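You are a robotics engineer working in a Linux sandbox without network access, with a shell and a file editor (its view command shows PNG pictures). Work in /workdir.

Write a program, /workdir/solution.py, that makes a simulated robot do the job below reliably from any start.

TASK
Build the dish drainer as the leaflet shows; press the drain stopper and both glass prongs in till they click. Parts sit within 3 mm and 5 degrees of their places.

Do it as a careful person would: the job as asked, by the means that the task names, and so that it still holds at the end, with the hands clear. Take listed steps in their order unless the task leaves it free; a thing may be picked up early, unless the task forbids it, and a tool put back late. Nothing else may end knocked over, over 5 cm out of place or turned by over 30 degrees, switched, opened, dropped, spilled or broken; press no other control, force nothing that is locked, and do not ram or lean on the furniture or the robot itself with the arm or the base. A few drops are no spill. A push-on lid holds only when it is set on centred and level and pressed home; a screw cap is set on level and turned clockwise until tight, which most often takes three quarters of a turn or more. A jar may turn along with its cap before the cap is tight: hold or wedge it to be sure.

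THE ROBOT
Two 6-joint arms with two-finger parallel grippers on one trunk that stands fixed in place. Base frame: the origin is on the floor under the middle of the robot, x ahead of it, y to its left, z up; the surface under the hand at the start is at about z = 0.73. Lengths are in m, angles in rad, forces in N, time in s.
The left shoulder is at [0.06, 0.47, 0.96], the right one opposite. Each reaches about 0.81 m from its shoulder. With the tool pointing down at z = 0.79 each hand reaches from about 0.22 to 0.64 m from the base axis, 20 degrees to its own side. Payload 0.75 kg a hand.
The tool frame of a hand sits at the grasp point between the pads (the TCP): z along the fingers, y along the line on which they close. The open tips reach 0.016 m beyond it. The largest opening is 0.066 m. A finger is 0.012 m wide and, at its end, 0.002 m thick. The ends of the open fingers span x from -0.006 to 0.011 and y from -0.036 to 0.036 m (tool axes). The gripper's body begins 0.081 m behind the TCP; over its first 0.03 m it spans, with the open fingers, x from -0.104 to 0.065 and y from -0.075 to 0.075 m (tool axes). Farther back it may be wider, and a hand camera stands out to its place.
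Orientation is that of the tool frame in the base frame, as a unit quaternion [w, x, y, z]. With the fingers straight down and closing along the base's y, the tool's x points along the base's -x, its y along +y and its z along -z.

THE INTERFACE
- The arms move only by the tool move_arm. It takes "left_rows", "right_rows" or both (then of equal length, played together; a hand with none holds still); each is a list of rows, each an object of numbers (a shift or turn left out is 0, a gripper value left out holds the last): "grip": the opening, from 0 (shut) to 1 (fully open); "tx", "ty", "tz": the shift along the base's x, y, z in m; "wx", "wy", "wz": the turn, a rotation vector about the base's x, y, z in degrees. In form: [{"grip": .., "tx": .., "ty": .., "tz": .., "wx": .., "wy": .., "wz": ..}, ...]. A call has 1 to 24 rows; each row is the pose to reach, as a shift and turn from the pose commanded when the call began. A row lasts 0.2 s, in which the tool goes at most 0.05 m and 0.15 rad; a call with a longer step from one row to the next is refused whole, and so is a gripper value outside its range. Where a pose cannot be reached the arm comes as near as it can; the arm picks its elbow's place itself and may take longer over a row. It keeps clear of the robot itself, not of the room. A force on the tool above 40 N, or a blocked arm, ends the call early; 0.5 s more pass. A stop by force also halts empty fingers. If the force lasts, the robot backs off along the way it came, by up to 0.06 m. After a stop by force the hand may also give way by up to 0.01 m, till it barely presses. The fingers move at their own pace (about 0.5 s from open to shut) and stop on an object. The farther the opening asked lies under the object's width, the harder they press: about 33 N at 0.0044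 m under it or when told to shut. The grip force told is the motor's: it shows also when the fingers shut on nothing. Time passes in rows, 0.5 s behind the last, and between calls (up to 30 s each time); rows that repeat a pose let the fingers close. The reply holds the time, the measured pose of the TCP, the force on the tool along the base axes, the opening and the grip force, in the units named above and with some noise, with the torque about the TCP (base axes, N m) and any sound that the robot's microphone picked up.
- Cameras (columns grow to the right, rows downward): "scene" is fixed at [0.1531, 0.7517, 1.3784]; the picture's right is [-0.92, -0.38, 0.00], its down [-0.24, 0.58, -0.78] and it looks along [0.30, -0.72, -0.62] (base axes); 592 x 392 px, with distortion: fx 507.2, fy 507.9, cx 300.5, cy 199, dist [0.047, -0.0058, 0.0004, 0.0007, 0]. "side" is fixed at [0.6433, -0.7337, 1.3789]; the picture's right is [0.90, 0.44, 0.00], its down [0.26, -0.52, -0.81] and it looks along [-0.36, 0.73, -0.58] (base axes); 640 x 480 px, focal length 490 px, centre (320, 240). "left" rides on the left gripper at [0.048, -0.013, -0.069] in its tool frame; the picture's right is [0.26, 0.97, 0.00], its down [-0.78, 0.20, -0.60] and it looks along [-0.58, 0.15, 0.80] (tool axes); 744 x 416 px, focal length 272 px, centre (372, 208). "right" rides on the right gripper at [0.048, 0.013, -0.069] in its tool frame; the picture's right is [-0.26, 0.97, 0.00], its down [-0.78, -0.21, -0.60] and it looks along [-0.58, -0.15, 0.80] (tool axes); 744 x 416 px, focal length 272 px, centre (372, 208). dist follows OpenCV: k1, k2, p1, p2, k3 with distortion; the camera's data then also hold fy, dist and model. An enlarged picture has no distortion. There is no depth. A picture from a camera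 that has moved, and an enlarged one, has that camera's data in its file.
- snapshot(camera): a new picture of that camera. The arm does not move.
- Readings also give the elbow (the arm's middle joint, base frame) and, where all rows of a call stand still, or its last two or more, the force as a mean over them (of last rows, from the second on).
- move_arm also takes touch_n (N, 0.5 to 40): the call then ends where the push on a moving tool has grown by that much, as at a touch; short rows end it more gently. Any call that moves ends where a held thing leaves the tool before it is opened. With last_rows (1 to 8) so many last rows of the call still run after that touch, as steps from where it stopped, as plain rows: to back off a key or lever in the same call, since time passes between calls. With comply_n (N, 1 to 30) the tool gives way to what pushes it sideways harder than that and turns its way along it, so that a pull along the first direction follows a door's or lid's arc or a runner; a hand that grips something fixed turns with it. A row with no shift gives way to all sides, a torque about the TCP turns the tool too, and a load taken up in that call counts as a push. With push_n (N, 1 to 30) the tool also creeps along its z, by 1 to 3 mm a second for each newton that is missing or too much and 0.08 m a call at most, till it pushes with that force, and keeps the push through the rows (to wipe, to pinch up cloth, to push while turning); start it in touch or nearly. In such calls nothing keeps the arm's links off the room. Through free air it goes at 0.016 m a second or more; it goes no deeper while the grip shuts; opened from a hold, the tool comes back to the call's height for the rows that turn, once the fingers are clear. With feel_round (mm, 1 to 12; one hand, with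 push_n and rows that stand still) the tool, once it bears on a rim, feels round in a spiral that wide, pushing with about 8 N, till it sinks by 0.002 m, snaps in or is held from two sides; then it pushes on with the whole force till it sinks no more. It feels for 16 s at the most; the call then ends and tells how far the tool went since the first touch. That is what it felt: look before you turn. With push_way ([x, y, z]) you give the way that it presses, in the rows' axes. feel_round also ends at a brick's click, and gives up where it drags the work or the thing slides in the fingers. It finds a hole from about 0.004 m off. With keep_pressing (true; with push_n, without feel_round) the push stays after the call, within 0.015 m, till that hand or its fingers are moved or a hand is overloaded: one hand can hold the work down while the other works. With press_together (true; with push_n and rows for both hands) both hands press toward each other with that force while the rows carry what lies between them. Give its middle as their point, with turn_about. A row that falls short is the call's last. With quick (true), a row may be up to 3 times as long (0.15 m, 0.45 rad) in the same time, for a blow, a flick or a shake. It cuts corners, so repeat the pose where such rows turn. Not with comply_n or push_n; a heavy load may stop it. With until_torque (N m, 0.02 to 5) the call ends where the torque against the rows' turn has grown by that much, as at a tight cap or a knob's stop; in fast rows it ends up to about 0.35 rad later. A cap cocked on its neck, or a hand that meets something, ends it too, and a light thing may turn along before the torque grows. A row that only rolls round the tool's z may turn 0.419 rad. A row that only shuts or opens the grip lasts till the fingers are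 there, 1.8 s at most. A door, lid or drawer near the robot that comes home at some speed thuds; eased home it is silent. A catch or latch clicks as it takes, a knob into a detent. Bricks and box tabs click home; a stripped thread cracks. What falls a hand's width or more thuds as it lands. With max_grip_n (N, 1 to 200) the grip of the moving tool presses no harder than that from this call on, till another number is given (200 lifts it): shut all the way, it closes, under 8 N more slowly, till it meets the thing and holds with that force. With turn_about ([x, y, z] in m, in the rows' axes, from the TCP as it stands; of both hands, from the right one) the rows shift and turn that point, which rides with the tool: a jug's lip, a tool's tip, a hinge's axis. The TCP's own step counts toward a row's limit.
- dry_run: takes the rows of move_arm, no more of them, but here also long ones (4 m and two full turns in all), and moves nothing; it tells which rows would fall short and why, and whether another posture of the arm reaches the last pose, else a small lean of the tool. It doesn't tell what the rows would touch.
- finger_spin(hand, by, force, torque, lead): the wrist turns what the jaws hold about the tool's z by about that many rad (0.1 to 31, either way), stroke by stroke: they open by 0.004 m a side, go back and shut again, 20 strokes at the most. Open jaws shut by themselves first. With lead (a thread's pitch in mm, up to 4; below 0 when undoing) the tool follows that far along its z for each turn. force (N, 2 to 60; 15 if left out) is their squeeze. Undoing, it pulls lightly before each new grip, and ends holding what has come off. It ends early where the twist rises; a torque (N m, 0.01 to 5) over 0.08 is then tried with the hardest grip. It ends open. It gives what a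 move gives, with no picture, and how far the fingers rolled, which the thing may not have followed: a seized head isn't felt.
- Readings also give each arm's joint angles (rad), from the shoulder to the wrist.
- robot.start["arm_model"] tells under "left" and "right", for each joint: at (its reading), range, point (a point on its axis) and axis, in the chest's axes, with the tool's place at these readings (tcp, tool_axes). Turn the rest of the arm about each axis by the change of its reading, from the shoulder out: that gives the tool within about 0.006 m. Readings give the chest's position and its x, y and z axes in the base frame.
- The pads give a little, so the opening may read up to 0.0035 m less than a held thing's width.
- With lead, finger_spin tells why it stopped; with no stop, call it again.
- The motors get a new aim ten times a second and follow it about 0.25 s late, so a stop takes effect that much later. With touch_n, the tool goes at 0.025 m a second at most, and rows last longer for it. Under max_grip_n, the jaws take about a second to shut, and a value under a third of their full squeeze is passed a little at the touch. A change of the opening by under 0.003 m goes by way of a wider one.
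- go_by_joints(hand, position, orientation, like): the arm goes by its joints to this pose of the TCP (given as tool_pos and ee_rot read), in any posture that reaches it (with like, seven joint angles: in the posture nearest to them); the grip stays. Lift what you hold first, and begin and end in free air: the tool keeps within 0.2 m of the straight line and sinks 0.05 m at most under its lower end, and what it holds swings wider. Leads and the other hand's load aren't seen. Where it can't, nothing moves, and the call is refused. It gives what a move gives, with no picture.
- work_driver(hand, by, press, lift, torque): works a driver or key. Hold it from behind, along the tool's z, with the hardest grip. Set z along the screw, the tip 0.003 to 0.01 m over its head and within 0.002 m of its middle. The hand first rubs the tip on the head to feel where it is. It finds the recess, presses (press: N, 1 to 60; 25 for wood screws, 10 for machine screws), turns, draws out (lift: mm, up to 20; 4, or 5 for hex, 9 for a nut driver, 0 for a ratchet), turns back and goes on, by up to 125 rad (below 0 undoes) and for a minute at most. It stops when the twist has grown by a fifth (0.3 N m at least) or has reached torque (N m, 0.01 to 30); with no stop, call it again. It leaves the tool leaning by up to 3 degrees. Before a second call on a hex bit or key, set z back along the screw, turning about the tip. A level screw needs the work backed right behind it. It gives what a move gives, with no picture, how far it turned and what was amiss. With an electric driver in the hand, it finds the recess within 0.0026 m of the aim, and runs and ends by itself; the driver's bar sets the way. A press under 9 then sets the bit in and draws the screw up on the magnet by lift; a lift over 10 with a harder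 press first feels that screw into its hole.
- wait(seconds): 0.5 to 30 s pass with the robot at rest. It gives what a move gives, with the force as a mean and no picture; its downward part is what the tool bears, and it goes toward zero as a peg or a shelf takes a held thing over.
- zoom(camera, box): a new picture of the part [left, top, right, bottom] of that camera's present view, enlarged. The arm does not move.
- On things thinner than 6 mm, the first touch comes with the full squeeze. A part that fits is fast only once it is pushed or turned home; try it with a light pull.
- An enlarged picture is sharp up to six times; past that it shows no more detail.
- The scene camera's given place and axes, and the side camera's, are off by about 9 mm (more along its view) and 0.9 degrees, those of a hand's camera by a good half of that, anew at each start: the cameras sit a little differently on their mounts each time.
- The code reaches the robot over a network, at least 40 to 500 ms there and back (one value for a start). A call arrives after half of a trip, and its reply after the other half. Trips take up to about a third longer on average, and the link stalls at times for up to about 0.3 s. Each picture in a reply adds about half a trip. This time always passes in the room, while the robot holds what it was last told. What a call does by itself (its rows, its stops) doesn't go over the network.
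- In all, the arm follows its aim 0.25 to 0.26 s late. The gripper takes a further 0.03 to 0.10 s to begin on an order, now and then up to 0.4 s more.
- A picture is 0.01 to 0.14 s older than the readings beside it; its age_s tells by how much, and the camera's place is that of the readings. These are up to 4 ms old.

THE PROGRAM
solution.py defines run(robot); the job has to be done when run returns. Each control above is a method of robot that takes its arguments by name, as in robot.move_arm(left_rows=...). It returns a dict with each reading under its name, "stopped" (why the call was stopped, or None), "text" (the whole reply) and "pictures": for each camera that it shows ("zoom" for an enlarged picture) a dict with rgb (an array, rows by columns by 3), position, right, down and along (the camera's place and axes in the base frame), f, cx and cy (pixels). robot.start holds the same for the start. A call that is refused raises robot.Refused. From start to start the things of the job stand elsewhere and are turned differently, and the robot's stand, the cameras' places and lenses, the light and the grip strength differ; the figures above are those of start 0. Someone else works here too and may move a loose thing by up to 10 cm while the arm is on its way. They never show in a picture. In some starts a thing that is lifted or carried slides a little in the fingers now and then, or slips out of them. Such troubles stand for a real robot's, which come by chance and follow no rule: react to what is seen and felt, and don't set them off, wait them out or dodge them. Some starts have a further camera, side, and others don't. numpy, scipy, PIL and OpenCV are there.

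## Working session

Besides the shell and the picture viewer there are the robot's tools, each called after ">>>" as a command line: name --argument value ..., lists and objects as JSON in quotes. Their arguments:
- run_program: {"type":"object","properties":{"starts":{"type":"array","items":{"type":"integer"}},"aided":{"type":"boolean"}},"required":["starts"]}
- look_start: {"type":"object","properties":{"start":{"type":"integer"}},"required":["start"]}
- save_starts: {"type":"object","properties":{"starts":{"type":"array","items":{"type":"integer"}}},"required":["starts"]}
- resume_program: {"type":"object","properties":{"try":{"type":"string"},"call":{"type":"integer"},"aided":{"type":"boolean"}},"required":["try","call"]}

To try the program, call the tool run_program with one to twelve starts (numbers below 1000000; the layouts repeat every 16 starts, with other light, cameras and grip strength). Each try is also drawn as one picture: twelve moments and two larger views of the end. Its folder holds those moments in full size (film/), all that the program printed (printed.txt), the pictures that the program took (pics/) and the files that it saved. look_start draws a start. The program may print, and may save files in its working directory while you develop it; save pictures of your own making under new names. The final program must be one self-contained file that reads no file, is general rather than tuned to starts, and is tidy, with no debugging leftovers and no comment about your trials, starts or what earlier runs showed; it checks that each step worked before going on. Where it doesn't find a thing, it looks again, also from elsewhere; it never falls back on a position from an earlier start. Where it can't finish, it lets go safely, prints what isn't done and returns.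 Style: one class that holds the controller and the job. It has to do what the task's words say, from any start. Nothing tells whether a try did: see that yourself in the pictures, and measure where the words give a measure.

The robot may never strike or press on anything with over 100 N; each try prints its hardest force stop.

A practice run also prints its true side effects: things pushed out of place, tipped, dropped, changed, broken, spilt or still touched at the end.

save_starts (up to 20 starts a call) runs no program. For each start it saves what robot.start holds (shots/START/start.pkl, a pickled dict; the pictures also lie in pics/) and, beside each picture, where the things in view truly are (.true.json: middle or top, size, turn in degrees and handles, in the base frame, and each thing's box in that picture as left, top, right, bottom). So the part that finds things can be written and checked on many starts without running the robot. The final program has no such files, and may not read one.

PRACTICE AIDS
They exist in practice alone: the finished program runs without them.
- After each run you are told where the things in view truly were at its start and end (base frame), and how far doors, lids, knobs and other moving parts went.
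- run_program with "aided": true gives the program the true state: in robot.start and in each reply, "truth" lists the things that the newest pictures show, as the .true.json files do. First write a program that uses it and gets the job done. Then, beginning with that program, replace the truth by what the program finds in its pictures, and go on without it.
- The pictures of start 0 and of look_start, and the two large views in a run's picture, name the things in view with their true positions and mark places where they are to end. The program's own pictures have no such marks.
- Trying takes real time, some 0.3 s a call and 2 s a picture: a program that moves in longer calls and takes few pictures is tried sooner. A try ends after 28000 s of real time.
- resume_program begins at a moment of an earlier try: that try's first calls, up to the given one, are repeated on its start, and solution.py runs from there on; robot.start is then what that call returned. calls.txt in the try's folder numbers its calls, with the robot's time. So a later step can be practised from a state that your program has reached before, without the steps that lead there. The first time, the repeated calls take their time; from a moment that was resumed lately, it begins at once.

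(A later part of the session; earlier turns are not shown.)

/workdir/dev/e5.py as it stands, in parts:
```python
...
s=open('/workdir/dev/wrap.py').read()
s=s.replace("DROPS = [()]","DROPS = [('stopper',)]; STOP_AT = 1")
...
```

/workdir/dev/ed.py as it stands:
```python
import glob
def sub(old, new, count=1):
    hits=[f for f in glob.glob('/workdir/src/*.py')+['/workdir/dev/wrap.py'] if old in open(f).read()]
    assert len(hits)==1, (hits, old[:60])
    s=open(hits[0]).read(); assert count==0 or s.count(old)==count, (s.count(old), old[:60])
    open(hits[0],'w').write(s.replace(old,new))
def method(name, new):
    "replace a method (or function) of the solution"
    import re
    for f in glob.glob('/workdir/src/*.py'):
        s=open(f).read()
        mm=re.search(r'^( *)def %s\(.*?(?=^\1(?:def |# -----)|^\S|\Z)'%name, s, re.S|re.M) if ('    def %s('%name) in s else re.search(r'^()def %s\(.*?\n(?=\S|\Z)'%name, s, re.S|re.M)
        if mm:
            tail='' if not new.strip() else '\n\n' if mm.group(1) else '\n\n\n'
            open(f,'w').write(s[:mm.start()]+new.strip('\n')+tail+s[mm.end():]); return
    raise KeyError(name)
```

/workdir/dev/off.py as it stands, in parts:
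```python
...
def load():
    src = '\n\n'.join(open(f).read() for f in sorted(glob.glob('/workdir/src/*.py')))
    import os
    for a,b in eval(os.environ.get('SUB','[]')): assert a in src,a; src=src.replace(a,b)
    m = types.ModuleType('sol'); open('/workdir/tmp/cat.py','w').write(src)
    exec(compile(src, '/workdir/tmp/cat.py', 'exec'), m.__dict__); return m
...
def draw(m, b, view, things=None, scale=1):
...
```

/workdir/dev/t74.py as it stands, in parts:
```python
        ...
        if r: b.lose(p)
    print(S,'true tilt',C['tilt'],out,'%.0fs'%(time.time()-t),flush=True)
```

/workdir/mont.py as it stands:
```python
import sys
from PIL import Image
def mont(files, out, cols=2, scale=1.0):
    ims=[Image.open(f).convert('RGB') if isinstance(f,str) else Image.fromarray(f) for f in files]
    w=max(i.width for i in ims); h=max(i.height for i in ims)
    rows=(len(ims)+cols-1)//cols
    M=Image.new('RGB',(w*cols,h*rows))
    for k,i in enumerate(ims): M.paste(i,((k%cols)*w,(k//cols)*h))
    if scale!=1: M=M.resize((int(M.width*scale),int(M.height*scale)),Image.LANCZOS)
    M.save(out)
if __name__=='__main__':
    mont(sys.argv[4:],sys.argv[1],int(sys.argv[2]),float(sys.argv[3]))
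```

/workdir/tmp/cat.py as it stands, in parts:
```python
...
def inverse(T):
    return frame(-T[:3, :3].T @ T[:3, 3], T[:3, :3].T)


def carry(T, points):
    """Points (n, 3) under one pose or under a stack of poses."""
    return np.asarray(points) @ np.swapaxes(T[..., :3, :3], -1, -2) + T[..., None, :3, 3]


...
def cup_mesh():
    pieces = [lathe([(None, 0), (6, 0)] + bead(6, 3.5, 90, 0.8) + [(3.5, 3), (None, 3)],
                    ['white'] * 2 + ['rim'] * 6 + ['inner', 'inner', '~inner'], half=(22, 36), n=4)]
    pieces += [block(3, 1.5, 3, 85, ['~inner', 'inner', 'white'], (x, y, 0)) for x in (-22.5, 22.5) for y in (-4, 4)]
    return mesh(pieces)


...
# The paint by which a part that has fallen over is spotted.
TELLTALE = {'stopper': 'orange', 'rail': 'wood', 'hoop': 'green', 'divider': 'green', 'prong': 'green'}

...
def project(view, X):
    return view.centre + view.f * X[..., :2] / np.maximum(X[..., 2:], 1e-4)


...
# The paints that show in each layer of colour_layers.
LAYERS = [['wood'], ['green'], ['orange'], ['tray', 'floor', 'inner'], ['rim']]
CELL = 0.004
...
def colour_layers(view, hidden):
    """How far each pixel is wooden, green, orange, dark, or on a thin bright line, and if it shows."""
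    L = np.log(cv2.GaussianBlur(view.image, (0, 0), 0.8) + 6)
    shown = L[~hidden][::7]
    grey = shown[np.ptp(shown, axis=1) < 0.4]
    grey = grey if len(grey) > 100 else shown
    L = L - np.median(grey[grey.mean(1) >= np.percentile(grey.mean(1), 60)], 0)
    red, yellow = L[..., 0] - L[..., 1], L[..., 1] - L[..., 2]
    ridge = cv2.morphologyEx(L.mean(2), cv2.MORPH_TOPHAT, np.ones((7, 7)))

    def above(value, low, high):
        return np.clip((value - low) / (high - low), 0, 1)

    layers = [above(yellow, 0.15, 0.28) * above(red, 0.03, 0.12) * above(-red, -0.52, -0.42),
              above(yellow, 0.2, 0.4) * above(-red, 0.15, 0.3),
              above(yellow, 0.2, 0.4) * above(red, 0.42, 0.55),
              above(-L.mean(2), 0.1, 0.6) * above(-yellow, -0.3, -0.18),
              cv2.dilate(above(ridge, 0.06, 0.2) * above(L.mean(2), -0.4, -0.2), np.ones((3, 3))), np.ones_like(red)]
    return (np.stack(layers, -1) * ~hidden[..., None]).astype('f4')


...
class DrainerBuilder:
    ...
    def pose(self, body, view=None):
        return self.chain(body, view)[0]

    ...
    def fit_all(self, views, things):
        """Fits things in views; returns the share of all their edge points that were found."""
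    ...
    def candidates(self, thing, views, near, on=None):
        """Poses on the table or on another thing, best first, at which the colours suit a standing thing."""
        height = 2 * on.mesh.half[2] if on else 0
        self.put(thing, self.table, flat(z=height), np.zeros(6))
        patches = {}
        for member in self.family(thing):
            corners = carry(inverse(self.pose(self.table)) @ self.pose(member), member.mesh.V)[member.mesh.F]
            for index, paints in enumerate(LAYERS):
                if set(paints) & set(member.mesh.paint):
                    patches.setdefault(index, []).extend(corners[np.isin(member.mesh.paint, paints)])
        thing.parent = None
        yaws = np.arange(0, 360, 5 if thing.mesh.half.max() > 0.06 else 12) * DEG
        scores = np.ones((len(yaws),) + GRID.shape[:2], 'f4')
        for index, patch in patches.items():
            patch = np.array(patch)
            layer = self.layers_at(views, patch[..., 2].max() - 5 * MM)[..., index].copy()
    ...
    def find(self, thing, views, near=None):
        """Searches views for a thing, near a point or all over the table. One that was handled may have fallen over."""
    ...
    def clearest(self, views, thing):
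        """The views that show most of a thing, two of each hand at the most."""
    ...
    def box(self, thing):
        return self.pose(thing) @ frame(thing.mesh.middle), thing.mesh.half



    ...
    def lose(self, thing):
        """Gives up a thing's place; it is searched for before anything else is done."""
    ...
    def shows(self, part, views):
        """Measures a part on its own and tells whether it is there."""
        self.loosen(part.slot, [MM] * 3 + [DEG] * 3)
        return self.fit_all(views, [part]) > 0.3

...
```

```bash
cd /workdir/dev; cp -r ../src ../tmp/src_042; python3 - <<'E'
from ed import *
sub("['tray', 'floor', 'inner'], ['rim']]","['tray', 'floor', 'inner'], ['rim'], ['white']]")
sub('''"""How far each pixel is wooden, green, orange, dark, or on a thin bright line, and if it shows."""''','''"""How far each pixel is wooden, green, orange, dark, on a thin bright line or white, and if it shows."""''')
sub("""    L = L - np.median(grey[grey.mean(1) >= np.percentile(grey.mean(1), 60)], 0)
""","""    bright = grey[grey.mean(1) >= np.percentile(grey.mean(1), 60)]
    # White is told from the table, the bluest of the bright greys, by being a little warmer.
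    warmth = cv2.GaussianBlur(L[..., 1] - L[..., 2], (0, 0), 1.2) - np.percentile(bright[:, 1] - bright[:, 2], 12)
    L = L - np.median(bright, 0)
""")
sub("""np.ones((3, 3))), np.ones_like(red)]""","""np.ones((3, 3))),
              above(warmth, 0.03, 0.05) * above(-warmth, -0.13, -0.1) * above(L.mean(2), -1.2, -0.9), np.ones_like(red)]""")
sub("for index, paints in enumerate(LAYERS):","for index, paints in enumerate(LAYERS[:-1]):")
sub("'hoop': 'green', 'divider': 'green', 'prong': 'green'}","'hoop': 'green', 'cup': 'white', 'divider': 'green', 'prong': 'green'}")
E
cat > t83.py <<'E'
"t83.py runs: find the dropped cup"
from off import *
m=load(); np.set_printoptions(precision=2,suppress=True); ims=[]
for S in sys.argv[2:]:
    st,far,close,c,C=pickle.load(open(f'../runs/{S[:3]}_start{S[4:]}/cup.pkl','rb'))
    b=object.__new__(m.DrainerBuilder); vars(b).update(st); p=st['dropped']; p.mesh=m.cup_mesh()
    for v in far+close: v.image=v.image.astype('f4'); v.layers=None
    out=[]; t=time.time()
    for views,near in ((far,p.lost_at),(close,c)):
        r=b.find(p,views,near)
        out.append('%s z%s sup %.2f'%((b.box(p)[0][:3,3]-c)*1e3//1,b.pose(p)[:3,2],b.fit_all(b.clearest(views,p),[p])) if r else 'none')
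        for v in views:
            im=draw(m,b,v,[p] if r else [v.fingers]).astype('f4'); im=np.clip(im*min(2.5,200/np.percentile(im,95)),0,255).astype(np.uint8)
            X=m.carry(m.inverse(b.pose(v.camera,v)),[c])[0]; h=int(v.f*0.085/X[2])
            ims.append(cv2.resize(cv2.getRectSubPix(im,(2*h+1,2*h+1),tuple(np.round(m.project(v,X)).tolist())),(190,190)))
        if r: b.lose(p)
    print(S,'true tilt',C['tilt'],C.get('turn',C.get('yaw')),out,'%.0fs'%(time.time()-t),flush=True)
mont(ims,'/workdir/tmp/%s.png'%sys.argv[1],6)
E
python3 t83.py a 038_0 038_12 038_13 038_6 038_9 038_7 & python3 - <<'E'
import pickle,glob
for f in sorted(glob.glob('/workdir/runs/037*/cup.pkl')):
    try: x=pickle.load(open(f,'rb')); print(f,len(x),x[-1])
    except Exception as e: print(f,e)
E
wait
```

```text
/workdir/runs/037_start0/cup.pkl 5 {'name': 'cutlery cup', 'centre': [0.439, -0.251, 0.775], 'size': [0.056, 0.084, 0.09], 'yaw': -87.0, 'tilt': 0, 'foot_top_z': [0.73, 0.82]}
/workdir/runs/037_start10/cup.pkl 5 {'name': 'cutlery cup', 'centre': [0.438, -0.345, 0.775], 'size': [0.056, 0.084, 0.09], 'yaw': 45.0, 'tilt': 0, 'foot_top_z': [0.73, 0.82]}
/workdir/runs/037_start11/cup.pkl 5 {'name': 'cutlery cup', 'centre': [0.424, -0.212, 0.775], 'size': [0.056, 0.084, 0.09], 'yaw': 20.0, 'tilt': 0, 'foot_top_z': [0.73, 0.82]}
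/workdir/runs/037_start12/cup.pkl 5 {'name': 'cutlery cup', 'centre': [0.431, -0.313, 0.775], 'size': [0.056, 0.084, 0.09], 'yaw': -94.0, 'tilt': 0, 'foot_top_z': [0.73, 0.82]}
/workdir/runs/037_start14/cup.pkl 5 {'name': 'cutlery cup', 'centre': [0.542, -0.487, 0.775], 'size': [0.056, 0.084, 0.09], 'yaw': 139.0, 'tilt': 0, 'foot_top_z': [0.73, 0.82]}
/workdir/runs/037_start15/cup.pkl 5 {'name': 'cutlery cup', 'centre': [0.3, -0.148, 0.775], 'size': [0.056, 0.084, 0.09], 'yaw': -62.0, 'tilt': 0, 'foot_top_z': [0.73, 0.82]}
/workdir/runs/037_start3/cup.pkl 5 {'name': 'cutlery cup', 'centre': [0.476, -0.144, 0.775], 'size': [0.056, 0.084, 0.09], 'yaw': -93.0, 'tilt': 0, 'foot_top_z': [0.73, 0.82]}
/workdir/runs/037_start5/cup.pkl 5 {'name': 'cutlery cup', 'centre': [0.294, -0.419, 0.775], 'size': [0.056, 0.084, 0.09], 'yaw': -78.0, 'tilt': 0, 'foot_top_z': [0.73, 0.82]}
/workdir/runs/037_start6/cup.pkl 5 {'name': 'cutlery cup', 'centre': [0.307, -0.379, 0.775], 'size': [0.056, 0.084, 0.09], 'yaw': 8.0, 'tilt': 0, 'foot_top_z': [0.73, 0.82]}
/workdir/runs/037_start7/cup.pkl 5 {'name': 'cutlery cup', 'centre': [0.299, -0.235, 0.775], 'size': [0.056, 0.084, 0.09], 'yaw': -175.0, 'tilt': 0, 'foot_top_z': [0.73, 0.82]}
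/workdir/runs/037_start8/cup.pkl 5 {'name': 'cutlery cup', 'centre': [0.338, -0.343, 0.775], 'size': [0.056, 0.084, 0.09], 'yaw': -115.0, 'tilt': 0, 'foot_top_z': [0.73, 0.82]}
/workdir/runs/037_start9/cup.pkl 5 {'name': 'cutlery cup', 'centre': [0.45, -0.299, 0.775], 'size': [0.056, 0.084, 0.09], 'yaw': -168.0, 'tilt': 0, 'foot_top_z': [0.73, 0.82]}
038_0 true tilt 90 -86.0 ['none', 'none'] 7s
038_12 true tilt 84 -98.0 ['[-4. -4.  0.] z[-0.16 -0.97  0.17] sup 0.71', 'none'] 7s
038_13 true tilt 90 -89.0 ['[74. 89. -4.] z[0. 0. 1.] sup 0.45', '[ 17.   1. -15.] z[ 0.2  -0.98  0.01] sup 0.62'] 8s
038_6 true tilt 74 -85.0 ['[ 2.  1. 16.] z[-0.99 -0.13 -0.06] sup 0.35', '[ 2.  0. -1.] z[-0.09  0.96 -0.27] sup 0.65'] 7s
038_9 true tilt 90 -21.0 ['[209. 219.  17.] z[0. 0. 1.] sup 0.53', '[ 1. -3. -2.] z[-0.32 -0.95  0.01] sup 0.65'] 7s
038_7 true tilt 9 141.0 ['[ 0. -1. -1.] z[-0.16  0.01  0.99] sup 0.75', '[ 0. -2. -2.] z[ 0.16 -0.01 -0.99] sup 0.82'] 7s
```

View /workdir/tmp/a.png

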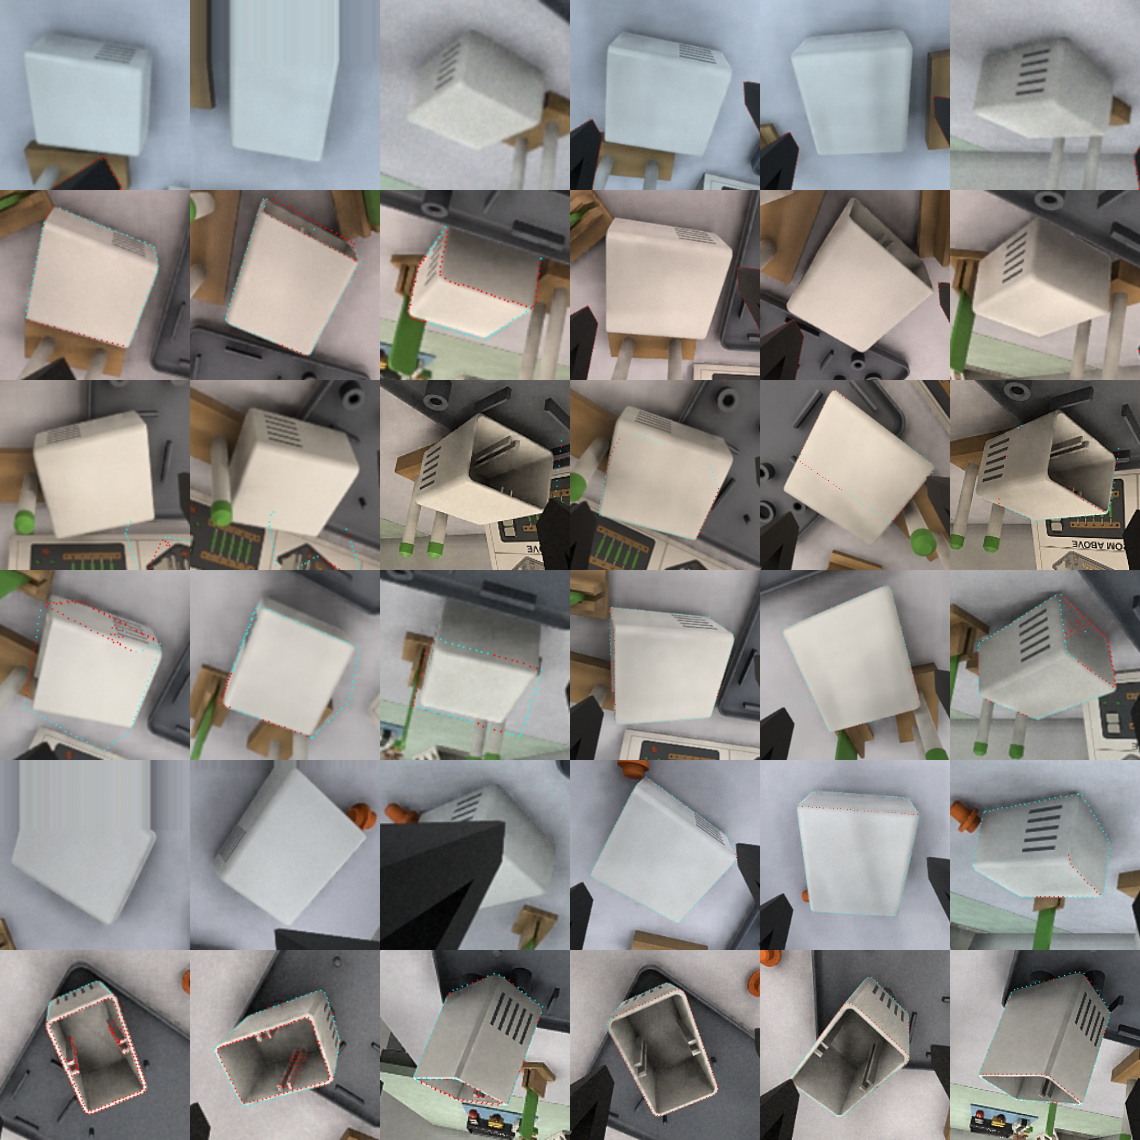

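```bash
cd /workdir && mkdir -p tmp/src_cupwip && cp src/*.py tmp/src_cupwip/ && diff -r src tmp/src_042; cp tmp/src_042/*.py src/ && ./mk.sh final && python3 dev/chk.py; wc -l solution.py; cat mk.sh
```

```text
diff -r src/a_geo.py tmp/src_042/a_geo.py
386c386
< TELLTALE = {'stopper': 'orange', 'rail': 'wood', 'hoop': 'green', 'cup': 'white', 'divider': 'green', 'prong': 'green'}
---
> TELLTALE = {'stopper': 'orange', 'rail': 'wood', 'hoop': 'green', 'divider': 'green', 'prong': 'green'}
diff -r src/b_vis.py tmp/src_042/b_vis.py
125c125
< LAYERS = [['wood'], ['green'], ['orange'], ['tray', 'floor', 'inner'], ['rim'], ['white']]
---
> LAYERS = [['wood'], ['green'], ['orange'], ['tray', 'floor', 'inner'], ['rim']]
131c131
<     """How far each pixel is wooden, green, orange, dark, on a thin bright line or white, and if it shows."""
---
>     """How far each pixel is wooden, green, orange, dark, or on a thin bright line, and if it shows."""
136,139c136
<     bright = grey[grey.mean(1) >= np.percentile(grey.mean(1), 60)]
<     # White is told from the table, the bluest of the bright greys, by being a little warmer.
<     warmth = cv2.GaussianBlur(L[..., 1] - L[..., 2], (0, 0), 1.2) - np.percentile(bright[:, 1] - bright[:, 2], 12)
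<     L = L - np.median(bright, 0)
---
>     L = L - np.median(grey[grey.mean(1) >= np.percentile(grey.mean(1), 60)], 0)
150,151c147
<               cv2.dilate(above(ridge, 0.06, 0.2) * above(L.mean(2), -0.4, -0.2), np.ones((3, 3))),
<               above(warmth, 0.03, 0.05) * above(-warmth, -0.13, -0.1) * above(L.mean(2), -1.2, -0.9), np.ones_like(red)]
---
>               cv2.dilate(above(ridge, 0.06, 0.2) * above(L.mean(2), -0.4, -0.2), np.ones((3, 3))), np.ones_like(red)]
diff -r src/c_est.py tmp/src_042/c_est.py
313c313
<             for index, paints in enumerate(LAYERS[:-1]):
---
>             for index, paints in enumerate(LAYERS):
lines 2150 long []
2150 solution.py
#!/bin/sh
# mk.sh [final]
cd /workdir
python3 - "$1" <<'PY'
import glob,sys
parts=[open(f).read().strip('\n') for f in sorted(glob.glob('src/*.py'))]
out=parts[0]
for p in parts[1:]: out+=('\n\n' if p.startswith(' ') else '\n\n\n')+p
out+='\n'
if sys.argv[1]!='final': out+=open('dev/wrap.py').read()
open('solution.py','w').write(out); compile(out,'solution.py','exec')
PY
```

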